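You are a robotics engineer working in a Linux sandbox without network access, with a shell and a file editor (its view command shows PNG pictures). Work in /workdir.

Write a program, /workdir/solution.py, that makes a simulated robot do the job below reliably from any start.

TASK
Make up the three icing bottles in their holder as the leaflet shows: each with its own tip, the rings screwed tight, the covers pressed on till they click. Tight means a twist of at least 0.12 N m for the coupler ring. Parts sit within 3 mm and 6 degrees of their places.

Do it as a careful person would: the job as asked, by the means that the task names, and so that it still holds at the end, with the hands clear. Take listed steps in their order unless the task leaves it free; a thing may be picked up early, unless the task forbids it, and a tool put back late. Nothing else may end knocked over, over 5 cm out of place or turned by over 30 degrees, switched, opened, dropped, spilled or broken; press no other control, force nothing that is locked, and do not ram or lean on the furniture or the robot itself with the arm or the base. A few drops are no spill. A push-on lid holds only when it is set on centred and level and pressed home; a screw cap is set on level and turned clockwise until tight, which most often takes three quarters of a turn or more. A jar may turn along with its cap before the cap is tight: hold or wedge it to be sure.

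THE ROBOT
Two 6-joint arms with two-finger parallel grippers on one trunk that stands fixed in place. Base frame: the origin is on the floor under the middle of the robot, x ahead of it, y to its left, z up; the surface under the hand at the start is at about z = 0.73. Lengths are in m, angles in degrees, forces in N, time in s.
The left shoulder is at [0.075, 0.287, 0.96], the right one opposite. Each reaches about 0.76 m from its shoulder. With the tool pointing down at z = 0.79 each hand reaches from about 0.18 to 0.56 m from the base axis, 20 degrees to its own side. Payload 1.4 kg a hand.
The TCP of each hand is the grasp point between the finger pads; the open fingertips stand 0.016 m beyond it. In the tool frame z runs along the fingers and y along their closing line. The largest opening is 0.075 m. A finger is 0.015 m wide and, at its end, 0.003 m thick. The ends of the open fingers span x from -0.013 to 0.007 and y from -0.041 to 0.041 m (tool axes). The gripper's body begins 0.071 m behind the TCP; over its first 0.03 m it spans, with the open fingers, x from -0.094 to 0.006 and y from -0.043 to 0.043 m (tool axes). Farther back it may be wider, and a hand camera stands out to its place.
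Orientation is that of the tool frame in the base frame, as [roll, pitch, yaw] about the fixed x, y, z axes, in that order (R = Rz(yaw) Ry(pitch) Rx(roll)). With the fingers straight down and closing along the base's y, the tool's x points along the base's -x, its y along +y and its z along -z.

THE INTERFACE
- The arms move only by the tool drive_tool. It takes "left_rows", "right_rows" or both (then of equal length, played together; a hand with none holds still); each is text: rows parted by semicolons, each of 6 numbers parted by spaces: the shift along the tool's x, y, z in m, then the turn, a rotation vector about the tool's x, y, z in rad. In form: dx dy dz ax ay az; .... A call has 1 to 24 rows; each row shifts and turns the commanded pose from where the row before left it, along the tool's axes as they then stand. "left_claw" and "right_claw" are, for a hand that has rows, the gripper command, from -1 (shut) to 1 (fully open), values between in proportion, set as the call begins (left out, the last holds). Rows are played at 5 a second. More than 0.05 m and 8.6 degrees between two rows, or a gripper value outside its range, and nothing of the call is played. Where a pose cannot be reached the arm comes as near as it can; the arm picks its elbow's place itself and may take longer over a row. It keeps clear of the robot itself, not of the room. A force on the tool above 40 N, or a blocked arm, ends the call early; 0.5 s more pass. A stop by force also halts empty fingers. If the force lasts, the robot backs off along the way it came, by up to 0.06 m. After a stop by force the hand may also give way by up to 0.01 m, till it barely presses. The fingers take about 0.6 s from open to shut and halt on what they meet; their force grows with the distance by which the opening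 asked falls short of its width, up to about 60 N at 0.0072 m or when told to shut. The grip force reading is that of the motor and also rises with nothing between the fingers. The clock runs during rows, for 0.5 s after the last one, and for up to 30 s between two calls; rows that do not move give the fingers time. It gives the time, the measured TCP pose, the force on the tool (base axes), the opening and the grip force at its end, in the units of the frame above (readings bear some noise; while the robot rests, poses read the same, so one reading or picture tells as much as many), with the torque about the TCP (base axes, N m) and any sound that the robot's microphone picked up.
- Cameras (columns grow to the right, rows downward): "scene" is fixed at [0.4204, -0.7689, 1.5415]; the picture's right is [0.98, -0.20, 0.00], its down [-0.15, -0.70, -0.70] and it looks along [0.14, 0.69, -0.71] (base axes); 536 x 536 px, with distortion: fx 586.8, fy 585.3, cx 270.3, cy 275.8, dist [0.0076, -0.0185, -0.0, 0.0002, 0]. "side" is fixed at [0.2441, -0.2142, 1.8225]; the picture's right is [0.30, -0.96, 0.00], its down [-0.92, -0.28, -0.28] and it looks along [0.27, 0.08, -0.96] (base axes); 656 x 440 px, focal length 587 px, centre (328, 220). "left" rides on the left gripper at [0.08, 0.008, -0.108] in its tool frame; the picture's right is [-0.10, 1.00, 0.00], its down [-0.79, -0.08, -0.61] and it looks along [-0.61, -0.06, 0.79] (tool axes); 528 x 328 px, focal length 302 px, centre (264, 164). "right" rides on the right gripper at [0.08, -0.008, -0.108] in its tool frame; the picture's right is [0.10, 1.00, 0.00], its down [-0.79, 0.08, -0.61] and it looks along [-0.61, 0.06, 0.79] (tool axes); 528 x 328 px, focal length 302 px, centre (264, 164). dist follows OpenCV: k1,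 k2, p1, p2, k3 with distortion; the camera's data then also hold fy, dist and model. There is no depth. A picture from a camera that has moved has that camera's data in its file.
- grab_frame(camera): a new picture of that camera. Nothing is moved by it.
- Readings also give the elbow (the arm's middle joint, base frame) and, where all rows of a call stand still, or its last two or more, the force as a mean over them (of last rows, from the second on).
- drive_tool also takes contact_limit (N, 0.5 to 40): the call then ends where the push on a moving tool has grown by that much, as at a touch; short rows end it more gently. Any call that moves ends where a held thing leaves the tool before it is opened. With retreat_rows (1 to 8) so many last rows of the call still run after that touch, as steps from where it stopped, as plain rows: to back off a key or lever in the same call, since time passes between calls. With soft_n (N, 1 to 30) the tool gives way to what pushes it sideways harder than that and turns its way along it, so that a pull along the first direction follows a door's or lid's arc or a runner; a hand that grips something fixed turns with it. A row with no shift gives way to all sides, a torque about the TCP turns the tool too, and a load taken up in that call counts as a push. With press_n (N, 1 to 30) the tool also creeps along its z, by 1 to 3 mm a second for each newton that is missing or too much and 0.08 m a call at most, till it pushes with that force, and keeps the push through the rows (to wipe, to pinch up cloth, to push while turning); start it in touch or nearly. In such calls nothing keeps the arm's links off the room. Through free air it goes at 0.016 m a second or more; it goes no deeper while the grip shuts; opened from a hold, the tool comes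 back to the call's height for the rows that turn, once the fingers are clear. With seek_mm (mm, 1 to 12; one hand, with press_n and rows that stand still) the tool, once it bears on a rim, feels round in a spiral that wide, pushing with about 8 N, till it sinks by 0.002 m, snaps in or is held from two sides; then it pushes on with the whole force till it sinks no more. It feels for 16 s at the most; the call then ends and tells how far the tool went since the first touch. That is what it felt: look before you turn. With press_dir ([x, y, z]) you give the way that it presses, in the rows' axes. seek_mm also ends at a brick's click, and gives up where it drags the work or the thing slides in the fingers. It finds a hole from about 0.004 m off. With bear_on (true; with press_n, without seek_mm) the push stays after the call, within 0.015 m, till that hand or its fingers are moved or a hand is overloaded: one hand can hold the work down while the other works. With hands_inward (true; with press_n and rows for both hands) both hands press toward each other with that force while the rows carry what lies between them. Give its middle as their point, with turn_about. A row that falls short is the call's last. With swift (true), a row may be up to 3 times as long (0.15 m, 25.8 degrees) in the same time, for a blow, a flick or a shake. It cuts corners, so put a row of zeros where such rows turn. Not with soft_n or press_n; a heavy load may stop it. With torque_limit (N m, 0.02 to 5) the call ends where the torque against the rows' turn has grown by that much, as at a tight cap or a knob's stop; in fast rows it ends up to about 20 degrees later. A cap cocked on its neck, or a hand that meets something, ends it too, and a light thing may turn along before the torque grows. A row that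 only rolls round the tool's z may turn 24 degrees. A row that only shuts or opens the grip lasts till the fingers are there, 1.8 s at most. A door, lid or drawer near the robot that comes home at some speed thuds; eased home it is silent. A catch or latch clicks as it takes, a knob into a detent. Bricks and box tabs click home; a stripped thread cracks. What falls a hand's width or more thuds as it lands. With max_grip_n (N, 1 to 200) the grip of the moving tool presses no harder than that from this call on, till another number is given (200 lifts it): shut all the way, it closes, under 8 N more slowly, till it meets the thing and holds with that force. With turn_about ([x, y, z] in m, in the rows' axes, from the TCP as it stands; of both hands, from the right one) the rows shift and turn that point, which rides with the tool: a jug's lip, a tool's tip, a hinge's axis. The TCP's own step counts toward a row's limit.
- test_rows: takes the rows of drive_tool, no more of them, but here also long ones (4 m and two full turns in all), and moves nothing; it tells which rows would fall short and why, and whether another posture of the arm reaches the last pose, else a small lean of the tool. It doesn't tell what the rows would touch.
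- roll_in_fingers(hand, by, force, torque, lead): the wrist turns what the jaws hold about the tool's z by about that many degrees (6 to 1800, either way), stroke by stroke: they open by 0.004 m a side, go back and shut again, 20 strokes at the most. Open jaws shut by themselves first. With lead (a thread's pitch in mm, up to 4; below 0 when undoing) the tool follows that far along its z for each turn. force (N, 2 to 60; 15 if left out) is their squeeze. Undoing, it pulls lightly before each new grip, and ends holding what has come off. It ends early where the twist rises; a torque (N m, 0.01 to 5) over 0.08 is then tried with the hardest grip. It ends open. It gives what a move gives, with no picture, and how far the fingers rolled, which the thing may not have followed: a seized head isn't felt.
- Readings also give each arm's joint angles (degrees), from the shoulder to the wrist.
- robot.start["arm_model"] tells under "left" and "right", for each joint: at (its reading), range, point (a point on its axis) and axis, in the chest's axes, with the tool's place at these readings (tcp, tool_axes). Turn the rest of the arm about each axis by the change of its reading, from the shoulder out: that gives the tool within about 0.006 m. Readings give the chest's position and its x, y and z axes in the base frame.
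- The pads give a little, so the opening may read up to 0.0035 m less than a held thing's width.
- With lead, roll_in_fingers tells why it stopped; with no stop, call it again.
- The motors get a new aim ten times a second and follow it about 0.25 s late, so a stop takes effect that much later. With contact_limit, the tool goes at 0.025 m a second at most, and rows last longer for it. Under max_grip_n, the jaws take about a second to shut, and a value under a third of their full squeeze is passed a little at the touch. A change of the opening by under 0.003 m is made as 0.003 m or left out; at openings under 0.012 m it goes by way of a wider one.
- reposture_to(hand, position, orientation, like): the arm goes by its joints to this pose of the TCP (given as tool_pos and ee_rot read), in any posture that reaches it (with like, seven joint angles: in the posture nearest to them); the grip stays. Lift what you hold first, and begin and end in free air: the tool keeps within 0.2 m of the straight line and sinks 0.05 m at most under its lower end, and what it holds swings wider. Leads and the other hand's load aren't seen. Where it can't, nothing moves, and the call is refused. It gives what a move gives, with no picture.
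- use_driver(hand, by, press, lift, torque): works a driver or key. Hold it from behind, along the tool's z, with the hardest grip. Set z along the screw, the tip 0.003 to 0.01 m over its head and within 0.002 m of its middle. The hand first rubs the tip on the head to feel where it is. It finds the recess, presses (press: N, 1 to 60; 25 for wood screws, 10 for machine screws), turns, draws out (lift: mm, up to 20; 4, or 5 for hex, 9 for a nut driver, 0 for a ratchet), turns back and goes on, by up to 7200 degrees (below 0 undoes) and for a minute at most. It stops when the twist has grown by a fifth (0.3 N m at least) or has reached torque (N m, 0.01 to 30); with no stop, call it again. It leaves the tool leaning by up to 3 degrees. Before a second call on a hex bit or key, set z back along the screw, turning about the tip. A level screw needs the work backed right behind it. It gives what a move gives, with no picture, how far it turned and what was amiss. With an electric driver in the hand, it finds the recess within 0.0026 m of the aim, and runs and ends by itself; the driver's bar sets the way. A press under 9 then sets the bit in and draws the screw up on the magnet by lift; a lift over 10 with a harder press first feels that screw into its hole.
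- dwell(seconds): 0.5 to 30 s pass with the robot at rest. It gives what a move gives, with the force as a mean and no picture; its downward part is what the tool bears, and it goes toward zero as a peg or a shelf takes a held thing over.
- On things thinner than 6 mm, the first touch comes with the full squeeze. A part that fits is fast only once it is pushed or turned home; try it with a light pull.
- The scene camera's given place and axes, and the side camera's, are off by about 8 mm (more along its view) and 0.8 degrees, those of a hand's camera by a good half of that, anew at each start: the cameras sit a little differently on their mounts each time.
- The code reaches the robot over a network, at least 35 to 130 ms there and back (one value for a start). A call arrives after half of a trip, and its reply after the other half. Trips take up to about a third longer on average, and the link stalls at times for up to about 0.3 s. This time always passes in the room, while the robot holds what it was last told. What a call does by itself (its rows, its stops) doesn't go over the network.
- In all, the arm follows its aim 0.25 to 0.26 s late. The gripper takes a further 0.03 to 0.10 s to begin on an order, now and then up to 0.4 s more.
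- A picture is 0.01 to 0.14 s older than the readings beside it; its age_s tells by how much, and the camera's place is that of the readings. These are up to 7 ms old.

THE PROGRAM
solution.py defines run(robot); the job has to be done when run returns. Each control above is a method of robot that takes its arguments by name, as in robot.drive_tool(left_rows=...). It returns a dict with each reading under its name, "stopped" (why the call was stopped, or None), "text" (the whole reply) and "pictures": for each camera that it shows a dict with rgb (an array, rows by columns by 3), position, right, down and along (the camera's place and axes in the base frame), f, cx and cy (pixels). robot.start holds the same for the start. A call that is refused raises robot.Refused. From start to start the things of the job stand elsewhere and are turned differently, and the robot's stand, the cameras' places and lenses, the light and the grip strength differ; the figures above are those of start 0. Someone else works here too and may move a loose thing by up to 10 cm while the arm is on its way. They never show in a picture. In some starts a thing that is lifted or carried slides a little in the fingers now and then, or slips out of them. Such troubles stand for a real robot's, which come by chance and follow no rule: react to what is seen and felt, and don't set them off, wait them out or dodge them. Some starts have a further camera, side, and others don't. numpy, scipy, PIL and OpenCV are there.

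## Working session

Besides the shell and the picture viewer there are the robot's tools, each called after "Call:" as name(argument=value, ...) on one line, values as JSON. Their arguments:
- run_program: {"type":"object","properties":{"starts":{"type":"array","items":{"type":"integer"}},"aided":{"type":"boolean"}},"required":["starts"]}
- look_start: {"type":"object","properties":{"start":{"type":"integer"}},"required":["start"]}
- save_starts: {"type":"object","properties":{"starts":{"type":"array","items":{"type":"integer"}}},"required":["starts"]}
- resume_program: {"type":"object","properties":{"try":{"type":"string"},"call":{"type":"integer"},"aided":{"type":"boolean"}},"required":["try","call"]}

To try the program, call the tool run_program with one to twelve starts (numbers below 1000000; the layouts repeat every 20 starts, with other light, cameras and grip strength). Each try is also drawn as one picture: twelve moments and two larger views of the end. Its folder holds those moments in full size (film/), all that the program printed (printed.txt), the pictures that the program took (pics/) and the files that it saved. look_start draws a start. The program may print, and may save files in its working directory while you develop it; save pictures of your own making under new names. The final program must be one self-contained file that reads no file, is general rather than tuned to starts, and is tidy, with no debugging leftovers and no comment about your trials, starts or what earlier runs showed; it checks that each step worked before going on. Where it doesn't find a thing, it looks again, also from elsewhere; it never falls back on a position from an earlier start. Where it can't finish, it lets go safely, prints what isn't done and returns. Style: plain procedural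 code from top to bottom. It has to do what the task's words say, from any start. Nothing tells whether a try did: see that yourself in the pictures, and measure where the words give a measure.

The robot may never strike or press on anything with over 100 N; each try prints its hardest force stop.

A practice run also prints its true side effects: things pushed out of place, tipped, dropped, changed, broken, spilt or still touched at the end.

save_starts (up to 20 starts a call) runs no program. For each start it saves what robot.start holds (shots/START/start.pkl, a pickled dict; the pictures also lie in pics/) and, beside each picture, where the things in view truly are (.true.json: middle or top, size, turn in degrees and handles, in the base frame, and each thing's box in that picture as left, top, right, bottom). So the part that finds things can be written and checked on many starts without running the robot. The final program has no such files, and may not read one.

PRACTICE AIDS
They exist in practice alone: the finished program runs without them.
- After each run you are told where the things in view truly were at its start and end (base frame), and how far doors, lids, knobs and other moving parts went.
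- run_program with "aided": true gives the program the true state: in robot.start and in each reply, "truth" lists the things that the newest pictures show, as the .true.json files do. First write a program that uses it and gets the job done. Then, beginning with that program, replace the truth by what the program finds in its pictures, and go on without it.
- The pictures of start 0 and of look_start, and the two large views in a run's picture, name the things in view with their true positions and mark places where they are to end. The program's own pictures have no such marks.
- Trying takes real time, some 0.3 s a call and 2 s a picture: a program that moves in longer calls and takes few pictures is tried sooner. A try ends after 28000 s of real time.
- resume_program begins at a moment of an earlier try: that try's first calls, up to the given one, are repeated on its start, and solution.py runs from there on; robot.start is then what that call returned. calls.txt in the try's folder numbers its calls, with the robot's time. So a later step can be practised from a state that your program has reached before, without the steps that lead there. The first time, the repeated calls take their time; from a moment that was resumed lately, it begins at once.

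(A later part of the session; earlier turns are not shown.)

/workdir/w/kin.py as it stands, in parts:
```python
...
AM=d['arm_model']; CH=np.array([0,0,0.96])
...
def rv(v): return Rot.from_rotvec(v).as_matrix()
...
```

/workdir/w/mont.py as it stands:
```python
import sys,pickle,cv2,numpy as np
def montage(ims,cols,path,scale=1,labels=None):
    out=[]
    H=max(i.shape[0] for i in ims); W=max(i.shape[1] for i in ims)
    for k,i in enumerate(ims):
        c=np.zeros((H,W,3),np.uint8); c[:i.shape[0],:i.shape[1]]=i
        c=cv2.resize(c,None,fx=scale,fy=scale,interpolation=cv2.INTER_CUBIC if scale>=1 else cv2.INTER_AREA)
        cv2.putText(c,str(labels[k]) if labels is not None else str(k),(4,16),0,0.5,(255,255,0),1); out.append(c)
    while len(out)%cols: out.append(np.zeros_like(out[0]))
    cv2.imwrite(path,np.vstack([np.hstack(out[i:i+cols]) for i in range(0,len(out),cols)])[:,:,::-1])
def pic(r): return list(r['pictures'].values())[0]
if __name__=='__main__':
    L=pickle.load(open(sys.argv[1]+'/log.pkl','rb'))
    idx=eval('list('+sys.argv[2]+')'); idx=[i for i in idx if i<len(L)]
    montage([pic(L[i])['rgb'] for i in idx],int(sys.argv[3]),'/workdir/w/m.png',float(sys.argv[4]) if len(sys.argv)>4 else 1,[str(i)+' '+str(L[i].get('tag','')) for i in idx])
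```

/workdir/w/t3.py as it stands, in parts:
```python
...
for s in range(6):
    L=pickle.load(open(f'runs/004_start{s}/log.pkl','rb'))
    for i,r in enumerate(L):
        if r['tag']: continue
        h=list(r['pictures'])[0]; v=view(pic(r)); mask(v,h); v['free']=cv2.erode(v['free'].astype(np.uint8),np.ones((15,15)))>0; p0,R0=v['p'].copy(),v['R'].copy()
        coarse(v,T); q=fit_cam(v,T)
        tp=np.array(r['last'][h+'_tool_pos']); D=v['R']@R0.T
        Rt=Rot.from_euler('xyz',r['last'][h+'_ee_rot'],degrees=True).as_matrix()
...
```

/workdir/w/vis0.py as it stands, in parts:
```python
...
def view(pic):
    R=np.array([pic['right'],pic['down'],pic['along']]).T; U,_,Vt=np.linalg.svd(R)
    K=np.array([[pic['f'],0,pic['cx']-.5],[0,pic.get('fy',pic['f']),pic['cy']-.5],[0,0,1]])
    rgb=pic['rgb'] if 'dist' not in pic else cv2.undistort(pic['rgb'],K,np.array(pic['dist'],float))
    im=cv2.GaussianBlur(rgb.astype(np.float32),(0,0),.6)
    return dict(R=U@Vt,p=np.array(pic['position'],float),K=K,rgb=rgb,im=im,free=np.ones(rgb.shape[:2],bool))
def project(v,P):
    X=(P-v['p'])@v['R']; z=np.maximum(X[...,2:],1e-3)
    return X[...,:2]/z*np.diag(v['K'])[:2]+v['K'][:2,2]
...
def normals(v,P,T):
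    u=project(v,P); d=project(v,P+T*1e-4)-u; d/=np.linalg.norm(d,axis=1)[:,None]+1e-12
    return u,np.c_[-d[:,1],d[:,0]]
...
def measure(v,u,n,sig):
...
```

```bash
cd /workdir; cat > w/t4.py <<'E'
import sys; sys.path.insert(0,'w')
from kin import *
OUT=pickle.load(open('w/cal.pkl','rb'))
np.set_printoptions(linewidth=200,suppress=True,precision=1)
def axes(h,q):
    m=AM[h]; R=np.eye(3); t=np.zeros(3); P=[];A=[]
    for k,j in enumerate(J):
        a=np.array(m['axis'][j]); a=a/np.linalg.norm(a); p=np.array(m['point'][j])
        P.append(R@p+t+CH); A.append(R@a)
        Rj=rv(a*np.radians(q[k]-m['at'][j])); t=R@(p-Rj@p)+t; R=R@Rj
    return np.array(P),np.array(A)
def design(o,mode):
    P,A=axes(o['h'],o['j'][J]); tp=o['tp']; Rt=o['Rt']
    Jj=np.r_[np.cross(A,tp-P).T*1000*np.pi/180,A.T]   # mm, deg per deg
    Tl=np.block([[Rt,np.zeros((3,3))],[np.zeros((3,3)),Rt]])
    com=tp+Rt@np.array([-.04,0,-.14]); tau=np.einsum('ij,ij->i',A,np.cross(com-P,[0,0,-10.]))
    X=[Tl];S=[4,4,4,2,2,2]
    if 'j' in mode: X.append(Jj); S+=[.7]*6
    if 'g' in mode: X.append(Jj*tau); S+=[.1,.1,.1,.4,.4,.4]
    if 's' in mode: X.append(Jj*np.tanh(tau/.1)); S+=[.3]*6
    if 'b' in mode: X.append(np.eye(6)); S+=[4,4,4,.5,.5,.5]
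    return np.hstack(X),np.array(S),Jj,tau
for mode in['','b','j','jb','jg','js','jgs','jgsb']:
    res=[]
    for s in range(6):
        for h in('left','right'):
            O=[o for o in OUT if o['s']==s and o['h']==h and o['q']>.6]
            X=np.array([design(o,mode)[0] for o in O]); S=design(O[0],mode)[1]; Y=np.array([np.r_[o['dt']*1000,o['w']] for o in O]); W=1/np.array([1,1,1,.2,.2,.2])
            for k in range(len(O)):
                m=np.arange(len(O))!=k; A=(X[m]*W[:,None]).reshape(-1,len(S)); b=(Y[m]*W).ravel()
                x=np.linalg.solve(A.T@A+np.diag(S**-2.),A.T@b); res.append(Y[k]-X[k]@x)
            if mode=='jgs' : print(s,h,x)
    print(mode,np.std(res,0).round(2).tolist())
for s,h in[(1,'right'),(4,'left')]:
  O=[o for o in OUT if o['s']==s and o['h']==h]
  for o in O:
    X,S,Jj,tau=design(o,''); print(o['j'][J],'dq',np.linalg.solve(Jj,np.r_[o['dt']*1000,o['w']]),'tau',tau.round(2).tolist())
E
python3 w/t4.py
```

```text
 [1.58, 1.89, 1.37, 0.64, 0.62, 0.16]
b [1.08, 1.74, 1.29, 0.37, 0.43, 0.22]
j [1.24, 1.66, 1.14, 0.33, 0.36, 0.14]
jb [0.97, 1.21, 0.83, 0.16, 0.34, 0.16]
jg [1.25, 1.61, 1.07, 0.3, 0.35, 0.14]
js [1.23, 1.66, 1.18, 0.32, 0.34, 0.14]
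0 left [ 5.8  3.1 -2.3 -0.1 -0.5  0.6  0.6 -2.1  1.1 -2.1  0.5 -0.1  0.   0.2  0.1  0.2  0.1  0.   0.  -0.4  0.2  0.2  0.4  0. ]
0 right [ 2.  -6.7 -4.6 -0.1  0.1  1.   0.5 -1.2  0.8 -1.6  0.9  0.   0.   0.1  0.1 -0.3  0.  -0.   0.  -0.2  0.1  0.2  0.1 -0. ]
1 left [-2.  -2.7  2.2  0.5 -0.1 -0.7 -0.9 -0.3 -0.2  0.1 -1.5  0.1  0.   0.2  0.   0.2  0.   0.   0.  -0.1 -0.   0.3  0.3  0. ]
1 right [ 3.1 -0.  -1.2 -0.1  0.4 -0.9  0.2 -0.4  0.  -0.3  1.2 -0.1  0.   0.1  0.1 -0.1 -0.   0.   0.  -0.1  0.   0.2  0.   0. ]
2 left [ 0.9 -1.8  3.   0.2  0.2  3.  -0.2 -1.   0.4 -1.1 -1.2 -0.3  0.   0.2  0.   0.1  0.   0.   0.  -0.2  0.1  0.2  0.2  0. ]
2 right [-4.8  1.3  5.3 -0.1  0.9 -0.6 -0.4  0.3 -0.7  0.5 -0.2 -0.   0.   0.1  0.  -0.1 -0.  -0.   0.   0.  -0.1  0.2 -0.2 -0. ]
3 left [-1.   0.5  0.6  0.1  0.1  2.  -0.2  0.5 -0.9  1.4  1.  -0.3  0.   0.1 -0.   0.4 -0.   0.   0.   0.1 -0.2  0.2 -0.1  0. ]
3 right [ 0.9  2.  -5.7 -0.6  0.4  1.8 -0.5  0.3 -0.6  0.8 -0.1  0.3  0.   0.1  0.  -0.2  0.   0.   0.   0.1 -0.1  0.3  0.1  0.1]
4 left [-0.6  1.4  3.2 -0.  -0.3 -0.8 -0.5 -1.1  0.9 -1.9 -1.6  0.   0.   0.1  0.1 -0.   0.  -0.   0.  -0.2  0.2  0.1  0.  -0. ]
4 right [-0.2  0.2  1.5  0.2 -0.1 -3.2  1.4 -1.3  1.3 -2.8  2.3 -0.4  0.   0.1  0.1 -0.6 -0.  -0.   0.  -0.2  0.2  0.1 -0.2 -0. ]
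5 left [-0.6 -2.3  6.2  0.2 -0.1  0.6 -0.   0.2 -0.8  0.8  1.5 -0.   0.   0.1 -0.   0.4 -0.   0.   0.   0.  -0.1  0.2 -0.1  0. ]
5 right [ 0.5 -5.3  0.2 -0.6 -0.3 -1.4  0.1 -0.9  0.3 -0.9  0.8 -0.3  0.   0.2  0.1 -0.2 -0.  -0.   0.  -0.2  0.1  0.1 -0.  -0. ]
jgs [1.22, 1.63, 1.09, 0.31, 0.34, 0.14]
jgsb [0.94, 1.24, 0.82, 0.16, 0.33, 0.16]
[11.5 32.2 81.3 66.2 89.9 11.5] dq [ 0.5 -0.4  0.2  0.3  0.8 -0.7] tau [0.0, 3.86, 2.45, -0.03, 0.01, -0.0]
[ 13.2  23.2 123.3   3.9  96.1  11.6] dq [ 0.2 -0.4  0.6  0.   0.7 -0.7] tau [0.0, 3.36, 2.32, 0.46, -0.02, -0.0]
[ 10.9  36.  101.9  12.3  95.5   9.5] dq [ 0.4 -0.4  0.9 -0.2  0.7 -0.7] tau [0.0, 4.1, 2.55, 0.46, -0.02, 0.0]
[ 11.   46.9  84.2  15.1 101.6  17. ] dq [ 0.4 -0.6  1.6 -0.9  0.8 -0.7] tau [0.0, 4.69, 2.76, 0.52, -0.04, 0.0]
[13.5 31.7 94.5 24.5 97.3 12.3] dq [ 0.1 -0.4  0.9 -0.1  0.8 -0.6] tau [0.0, 4.18, 2.79, 0.46, -0.02, -0.0]
[ 31.1  56.4  50.6  56.2 109.1  47.9] dq [ 0.3 -0.2  0.6  0.1  0.9 -0.6] tau [0.0, 4.98, 2.78, 0.26, -0.06, 0.0]
[29.7 51.9 61.1 43.6 98.5 18. ] dq [ 0.4 -0.5  1.1 -0.2  1.2 -0.8] tau [0.0, 4.93, 2.85, 0.36, -0.02, -0.0]
[ 28.2  51.1  61.7  42.8  85.3 -10.8] dq [ 0.3  0.1 -0.   0.9  1.3 -0.9] tau [0.0, 4.92, 2.87, 0.38, 0.01, 0.0]
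[ 26.5  54.8  53.8  52.2  73.4 -40.7] dq [ 0.3 -0.7  1.5 -0.7  1.6 -0.9] tau [0.0, 4.97, 2.81, 0.3, 0.05, -0.0]
[ 27.6  51.4  62.   42.6  84.5 -11.1] dq [ 0.2  0.1 -0.1  1.   1.2 -1. ] tau [0.0, 4.92, 2.86, 0.37, 0.02, -0.0]
[29.3 51.1 61.2 43.6 98.  17.6] dq [ 0.4 -0.6  1.3 -0.3  1.3 -0.9] tau [0.0, 4.92, 2.87, 0.37, -0.02, -0.0]
[36.1 52.1 63.  30.1 94.   5.2] dq [ 0.2 -0.4  1.1 -0.3  1.2 -1.1] tau [0.0, 5.1, 3.01, 0.54, -0.01, -0.0]
[42.  53.2 63.5 18.4 92.1  1.6] dq [ 0.2 -0.3  1.2 -0.5  1.3 -1.2] tau [0.0, 5.25, 3.14, 0.68, -0.01, 0.0]
[36.3 51.  43.8 65.1 95.2 14.8] dq [ 0.7 -0.7  1.5 -0.3  1.5 -0.8] tau [0.0, 4.85, 2.8, 0.31, -0.02, 0.0]
[28.6 45.4 48.9 85.8 90.5  8.6] dq [ 0.4 -0.7  1.2 -0.4  1.3 -0.6] tau [0.0, 4.33, 2.45, -0.04, 0.0, 0.0]
[ 7.1 30.5 68.1 81.2 90.   7.2] dq [-0.9 -1.2  2.9 -3.6 -2.   0.5] tau [0.0, 3.82, 2.48, -0.04, 0.01, -0.0]
[ -3.6  18.5 104.8  32.   92.5   5.9] dq [-1.2 -0.3  1.1 -2.4 -2.4  0.3] tau [0.0, 3.6, 2.76, 0.38, -0.01, 0.0]
[ 6.9 35.5 79.1 40.5 88.9 -2.6] dq [-1.1 -0.6  1.5 -2.8 -2.   0.6] tau [0.0, 4.39, 2.86, 0.38, 0.0, 0.0]
[24.4 34.1 73.7 48.7 99.8 22.1] dq [-1.  -0.7  2.  -3.  -1.9  0.3] tau [0.0, 4.36, 2.88, 0.37, -0.03, -0.0]
[ 22.8  50.5  60.8  53.7 103.1  40.6] dq [-1.  -1.   2.8 -3.4 -1.9  0.3] tau [0.0, 4.77, 2.73, 0.23, -0.03, -0.0]
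[22.  48.6 66.  46.3 94.3 11.3] dq [-0.9 -0.4  1.9 -3.  -1.8  0.5] tau [0.0, 4.75, 2.77, 0.29, -0.01, 0.0]
[ 21.1  48.4  65.5  47.   83.9 -17.8] dq [-0.3 -0.3  1.4 -2.5 -1.4  0.9] tau [0.0, 4.75, 2.77, 0.29, 0.02, -0.0]
[ 27.2  55.9  51.8  53.1  73.6 -39.5] dq [-0.2 -1.4  3.4 -4.1 -1.   1.3] tau [0.0, 5.0, 2.82, 0.3, 0.04, 0.0]
[ 28.7  53.   59.1  43.9  85.1 -10.2] dq [-0.6  0.1  0.6 -1.7 -1.4  0.8] tau [0.0, 4.98, 2.87, 0.37, 0.01, 0.0]
[30.4 52.6 58.3 45.1 98.3 18.6] dq [-1.  -0.4  1.7 -2.7 -1.8  0.4] tau [0.0, 4.97, 2.88, 0.37, -0.03, 0.0]
[ 31.7  59.1  45.7  58.8 109.4  48.9] dq [-1.2 -1.4  3.8 -3.8 -2.   0.2] tau [0.0, 5.04, 2.78, 0.25, -0.05, -0.0]
[30.7 53.9 57.2 46.2 98.7 19.1] dq [-0.7 -0.2  1.4 -2.5 -1.7  0.4] tau [0.0, 4.99, 2.85, 0.35, -0.03, 0.0]
[ 39.   56.2  51.8  40.4 105.9  24.2] dq [-0.1 -2.6  6.4 -5.7 -0.1  0.9] tau [0.0, 5.2, 3.01, 0.49, -0.05, 0.0]
[36.4 51.8 44.2 65.1 95.9 15.5] dq [-0.4 -0.8  2.6 -3.2 -1.3  0.8] tau [0.0, 4.86, 2.79, 0.29, -0.02, 0.0]
[28.4 45.  49.4 85.5 90.3  8.2] dq [-0.4 -1.9  5.  -4.8 -1.5  0.9] tau [0.0, 4.32, 2.45, -0.04, 0.01, 0.0]
```

```bash
cd /workdir; python3 - <<'E'
import sys; sys.path.insert(0,'w')
from mont import *
L=pickle.load(open('runs/004_start0/log.pkl','rb'))
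def g(i):
    im=pic(L[i])['rgb'][100:]; return (255*(im/255.)**.55).astype(np.uint8)
print([L[i]['last']['right_width'] for i in range(5)])
ims=[cv2.resize(g(i),None,fx=3,fy=3,interpolation=cv2.INTER_CUBIC) for i in(4,2)]
for im in ims:
    for x in range(0,528,50): cv2.putText(im,str(x),(3*x,12),0,.4,(255,0,0),1); cv2.line(im,(3*x,14),(3*x,22),(255,0,0))
    for y in range(100,328,25): cv2.putText(im,str(y),(12,3*(y-100)+4),0,.4,(255,0,0),1); cv2.line(im,(0,3*(y-100)),(10,3*(y-100)),(255,0,0))
cv2.imwrite('w/m.png',np.vstack(ims)[:,:,::-1])
E
```

```text
[0.0, 0.0191, 0.0371, 0.056, 0.0751]
```

View /workdir/w/m.png

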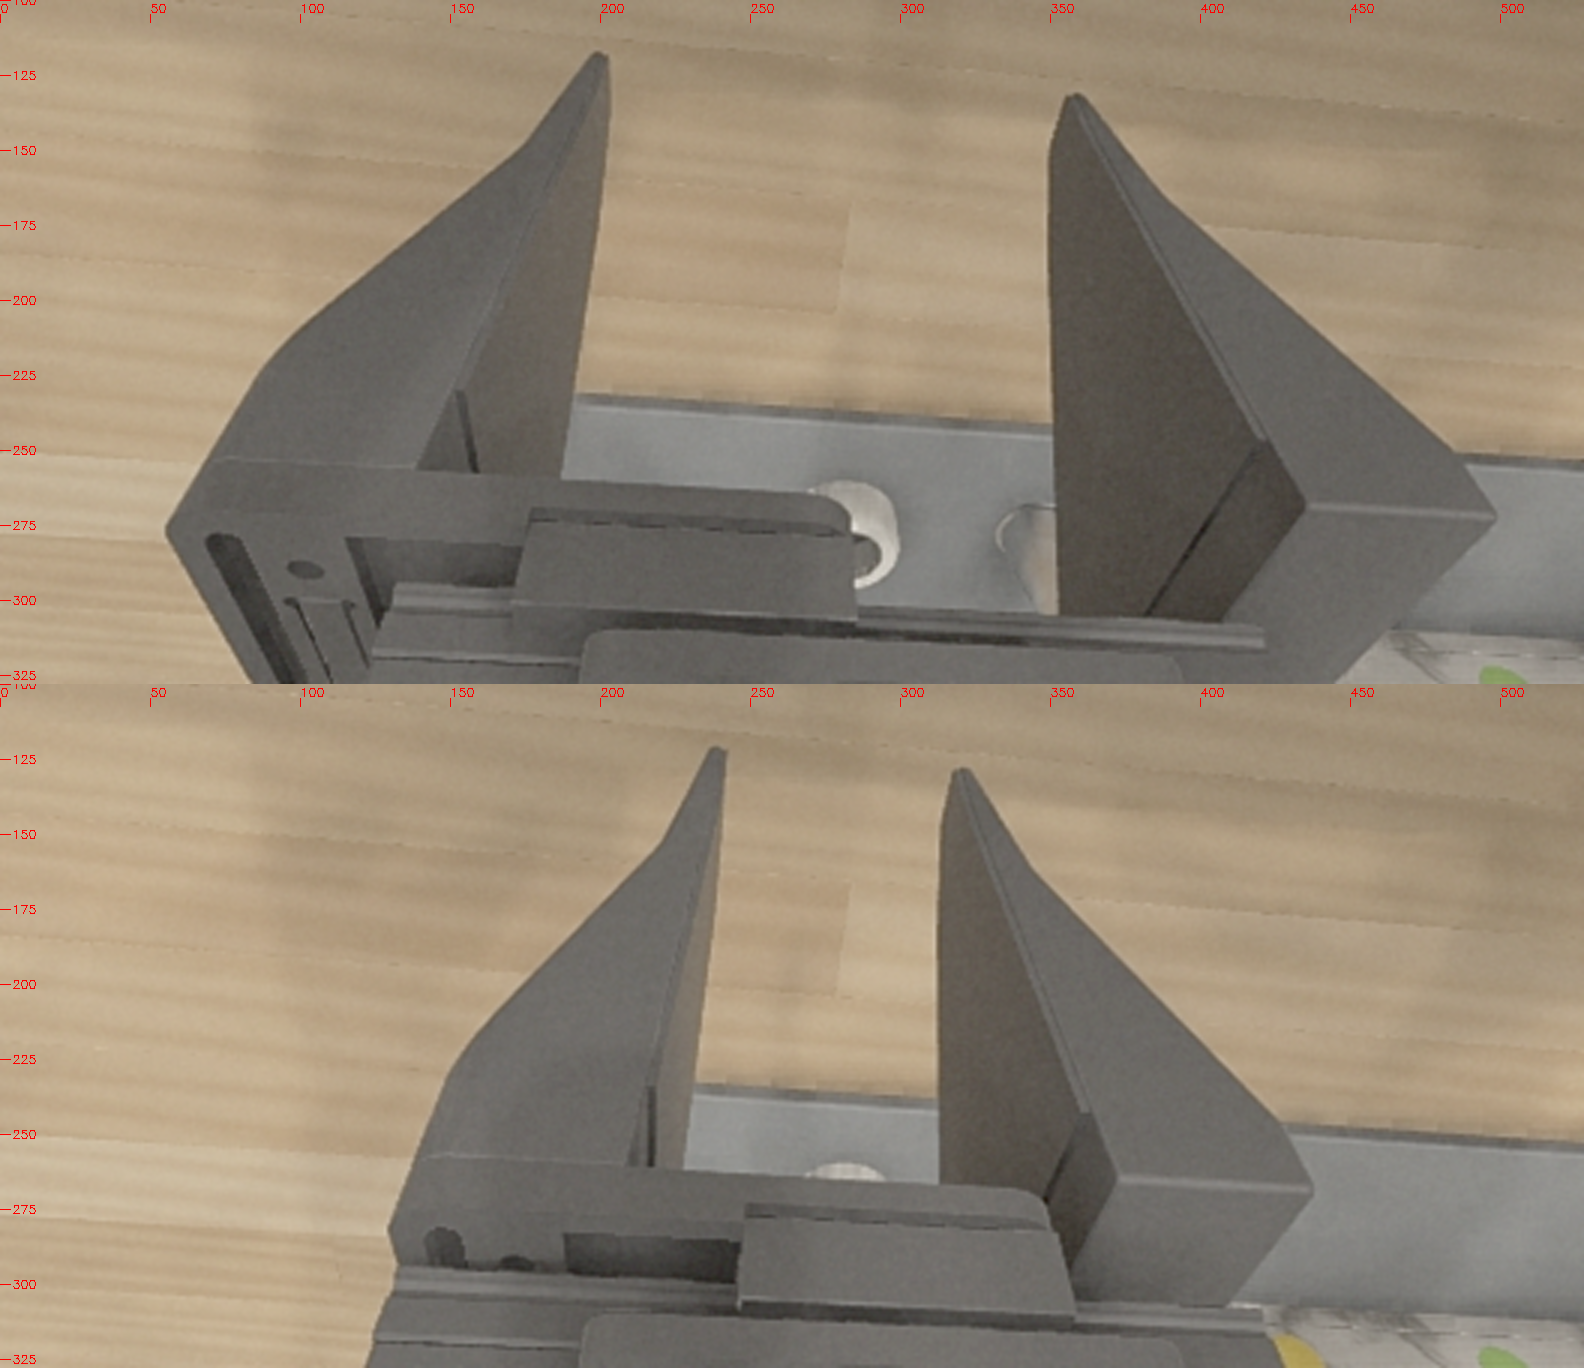

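```bash
cd /workdir; cat > w/t5.py <<'E'
import sys,time; sys.path.insert(0,'w')
from vis0 import *; from mont import *
from scipy.optimize import least_squares
np.set_printoptions(linewidth=200,suppress=True,precision=1)
D=[]
for s in range(6):
    L=pickle.load(open(f'runs/004_start{s}/log.pkl','rb'))
    for r in L[:10]:
        h=list(r['pictures'])[0]; v=view(pic(r)); l=r['last']
        tp=np.array(l[h+'_tool_pos']); Rt=Rot.from_euler('xyz',l[h+'_ee_rot'],degrees=True).as_matrix()
        v['p']=Rt.T@(v['p']-tp); v['R']=Rt.T@v['R']; v['w']=l[h+'_width']; v['g']=2*s+(h=='left'); v['h']=h; D.append(v)
NOM={}
for h in('left','right'):
    V=[v for v in D if v['h']==h]; NOM[h]=(np.mean([v['p'] for v in V],0),Rot.from_matrix([v['R'] for v in V]).mean().as_matrix())
    print(h,(NOM[h][0]*1000).round(2).tolist(),np.std([v['p'] for v in V],0)*1000,NOM[h][1].T.round(4).tolist())
for v in D: v['p'],v['R']=NOM[v['h']]
def tri(a,b,side):
    def r(x):
        return np.r_[project(D[4],np.array([x[0],side*(D[4]['w']*500+x[1]),x[2]])/1000)-a,project(D[2],np.array([x[0],side*(D[2]['w']*500+x[1]),x[2]])/1000)-b]
    return least_squares(r,[0,0,0]).x
for a,b,s in[((389,167),(344,161),1),((485,249),(427,247),1),((499,272),(438,268),1),((362,133),(324,130),1),((354.5,133),(317.5,129),1),((349.5,151),(313.5,147),1),((175,149),(220,155),-1),((100,209),(160,217),-1),((55,276),(129.5,282),-1),((203,119),(242,122),-1),((421,246),(362,242),1)]: print(a,tri(a,b,s))
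V0=np.array([[-50,0,-25],[-8,0,11],[-1,0,16],[-1,3,16],[2,7,-3],[6,19,-42]],float)
def pts(V,v,side,fr,seg):
    X=V[seg]*(1-fr[:,None])+V[seg+1]*fr[:,None]; return np.c_[X[:,0],side*(v['w']*500+X[:,1]),X[:,2]]/1000
seg=np.repeat(np.arange(5),[16,5,2,10,14]); fr=np.concatenate([(np.arange(n)+.5)/n for n in[16,5,2,10,14]])
M=np.zeros((12,6)); V=V0.copy(); USE=[v for v in D if v['w']>.01]
def cam(v,M): m=M[v['g']]; return dict(v,p=v['p']+v['R']@m[:3]/1000,R=v['R']@rv(np.radians(m[3:])))
for sig in(8,6,4,3,2,1,1,1):
    Q=[]
    for v in USE:
        c=cam(v,M)
        for side in(-1,1):
            P=pts(V,v,side,fr,seg); T=pts(V,v,side,fr+.01,seg)-P; T/=np.linalg.norm(T,axis=1)[:,None]
            u,n=normals(c,P,T); e,w=measure(c,u,n,sig); Q.append((v,side,u+n*e[:,None],n,w))
    def res(x):
        Vx=x[:18].reshape(6,3).copy(); Mx=x[18:].reshape(12,6)
        return np.concatenate([((project(cam(v,Mx),pts(Vx,v,side,fr,seg))-u)*n).sum(1)*w/sig*.5 for v,side,u,n,w in Q]+[(Mx/[2,2,4,.3,.3,.3]).ravel()*.5,((Vx-V0)/np.array([[10,.05,3],[10,.05,10],[10,.05,.05],[10,3,3],[10,10,10],[10,10,3]])).ravel()*.5])
    S=least_squares(res,np.r_[V.ravel(),M.ravel()],loss='soft_l1',f_scale=.5,max_nfev=6); V=S.x[:18].reshape(6,3); M=S.x[18:].reshape(12,6)
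print(V); print(M); print(M.std(0), np.std(S.fun)*2)
ims=[]
for v in(D[4],D[2],D[36],D[59]):
    c=cam(v,M); im=cv2.resize(v['rgb'],None,fx=2,fy=2,interpolation=cv2.INTER_CUBIC)
    for side in(-1,1):
        for u in project(c,pts(V,v,side,fr,seg)): cv2.circle(im,(int(u[0]*2+1),int(u[1]*2+1)),1,(255,0,0),-1)
    ims.append(im[200:540,150:950])
montage(ims,2,'w/m.png')
E
time python3 w/t5.py
```

```text
left [79.73, 7.72, -108.15] [0.2 0.2 0.2] [[-0.0971, 0.9953, 0.0001], [-0.7871, -0.0767, -0.6121], [-0.6092, -0.0595, 0.7908]]
right [80.2, -7.9, -107.48] [0.4 0.7 0.2] [[0.0977, 0.9952, -0.0001], [-0.7871, 0.0772, -0.612], [-0.6091, 0.0599, 0.7908]]
(389, 167) [ 8.8 13.5 -9.8]
(485, 249) [  7.5  32.  -48.7]
(499, 272) [  6.6  32.6 -55.9]
(362, 133) [ 6.2 10.5 19.1]
(354.5, 133) [ 4.2  8.2 22.5]
(349.5, 151) [-5.5  7.8 20.5]
(175, 149) [ 3.4  0.4 -3.3]
(100, 209) [  4.2  15.5 -40.3]
(55, 276) [  3.8  17.4 -63.4]
(203, 119) [ 4.8 -7.4 22.2]
(421, 246) [  6.9  11.5 -48.3]
[[-39.    0.9 -24.6]
 [ -6.9  -0.   14.4]
 [  5.    0.1  16. ]
 [  5.9   2.7  16.1]
 [  6.    7.6 -11.5]
 [  6.3  20.5 -42.9]]
[[-2.   1.   1.8  1.3 -1.4 -0.4]
 [ 2.2  1.  -4.   0.   0.   0.1]
 [ 0.2 -1.5 -2.1  0.1 -0.1 -0. ]
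 [-0.8 -0.2  4.9 -0.1 -0.1  0.3]
 [ 1.3  1.3  8.7  0.2 -0.4  0.2]
 [-3.2  0.4  4.5  0.2 -0.2 -0.1]
 [ 0.1  1.8 -4.2  0.  -0.1  0. ]
 [ 2.4 -1.7  1.4 -0.3 -0.1  0.2]
 [ 2.2 -0.5  4.5  0.   0.2 -0.1]
 [ 1.1 -1.1  8.   0.1  0.2  0.3]
 [-5.9 -0.9  1.5 -0.4  0.3  0.1]
 [-0.2 -4.9  6.3 -0.3  0.1 -0. ]]
[2.4 1.7 4.2 0.4 0.4 0.2] 0.4120195327043941
real	0m16.219s
user	0m19.817s
sys	0m0.235s
```

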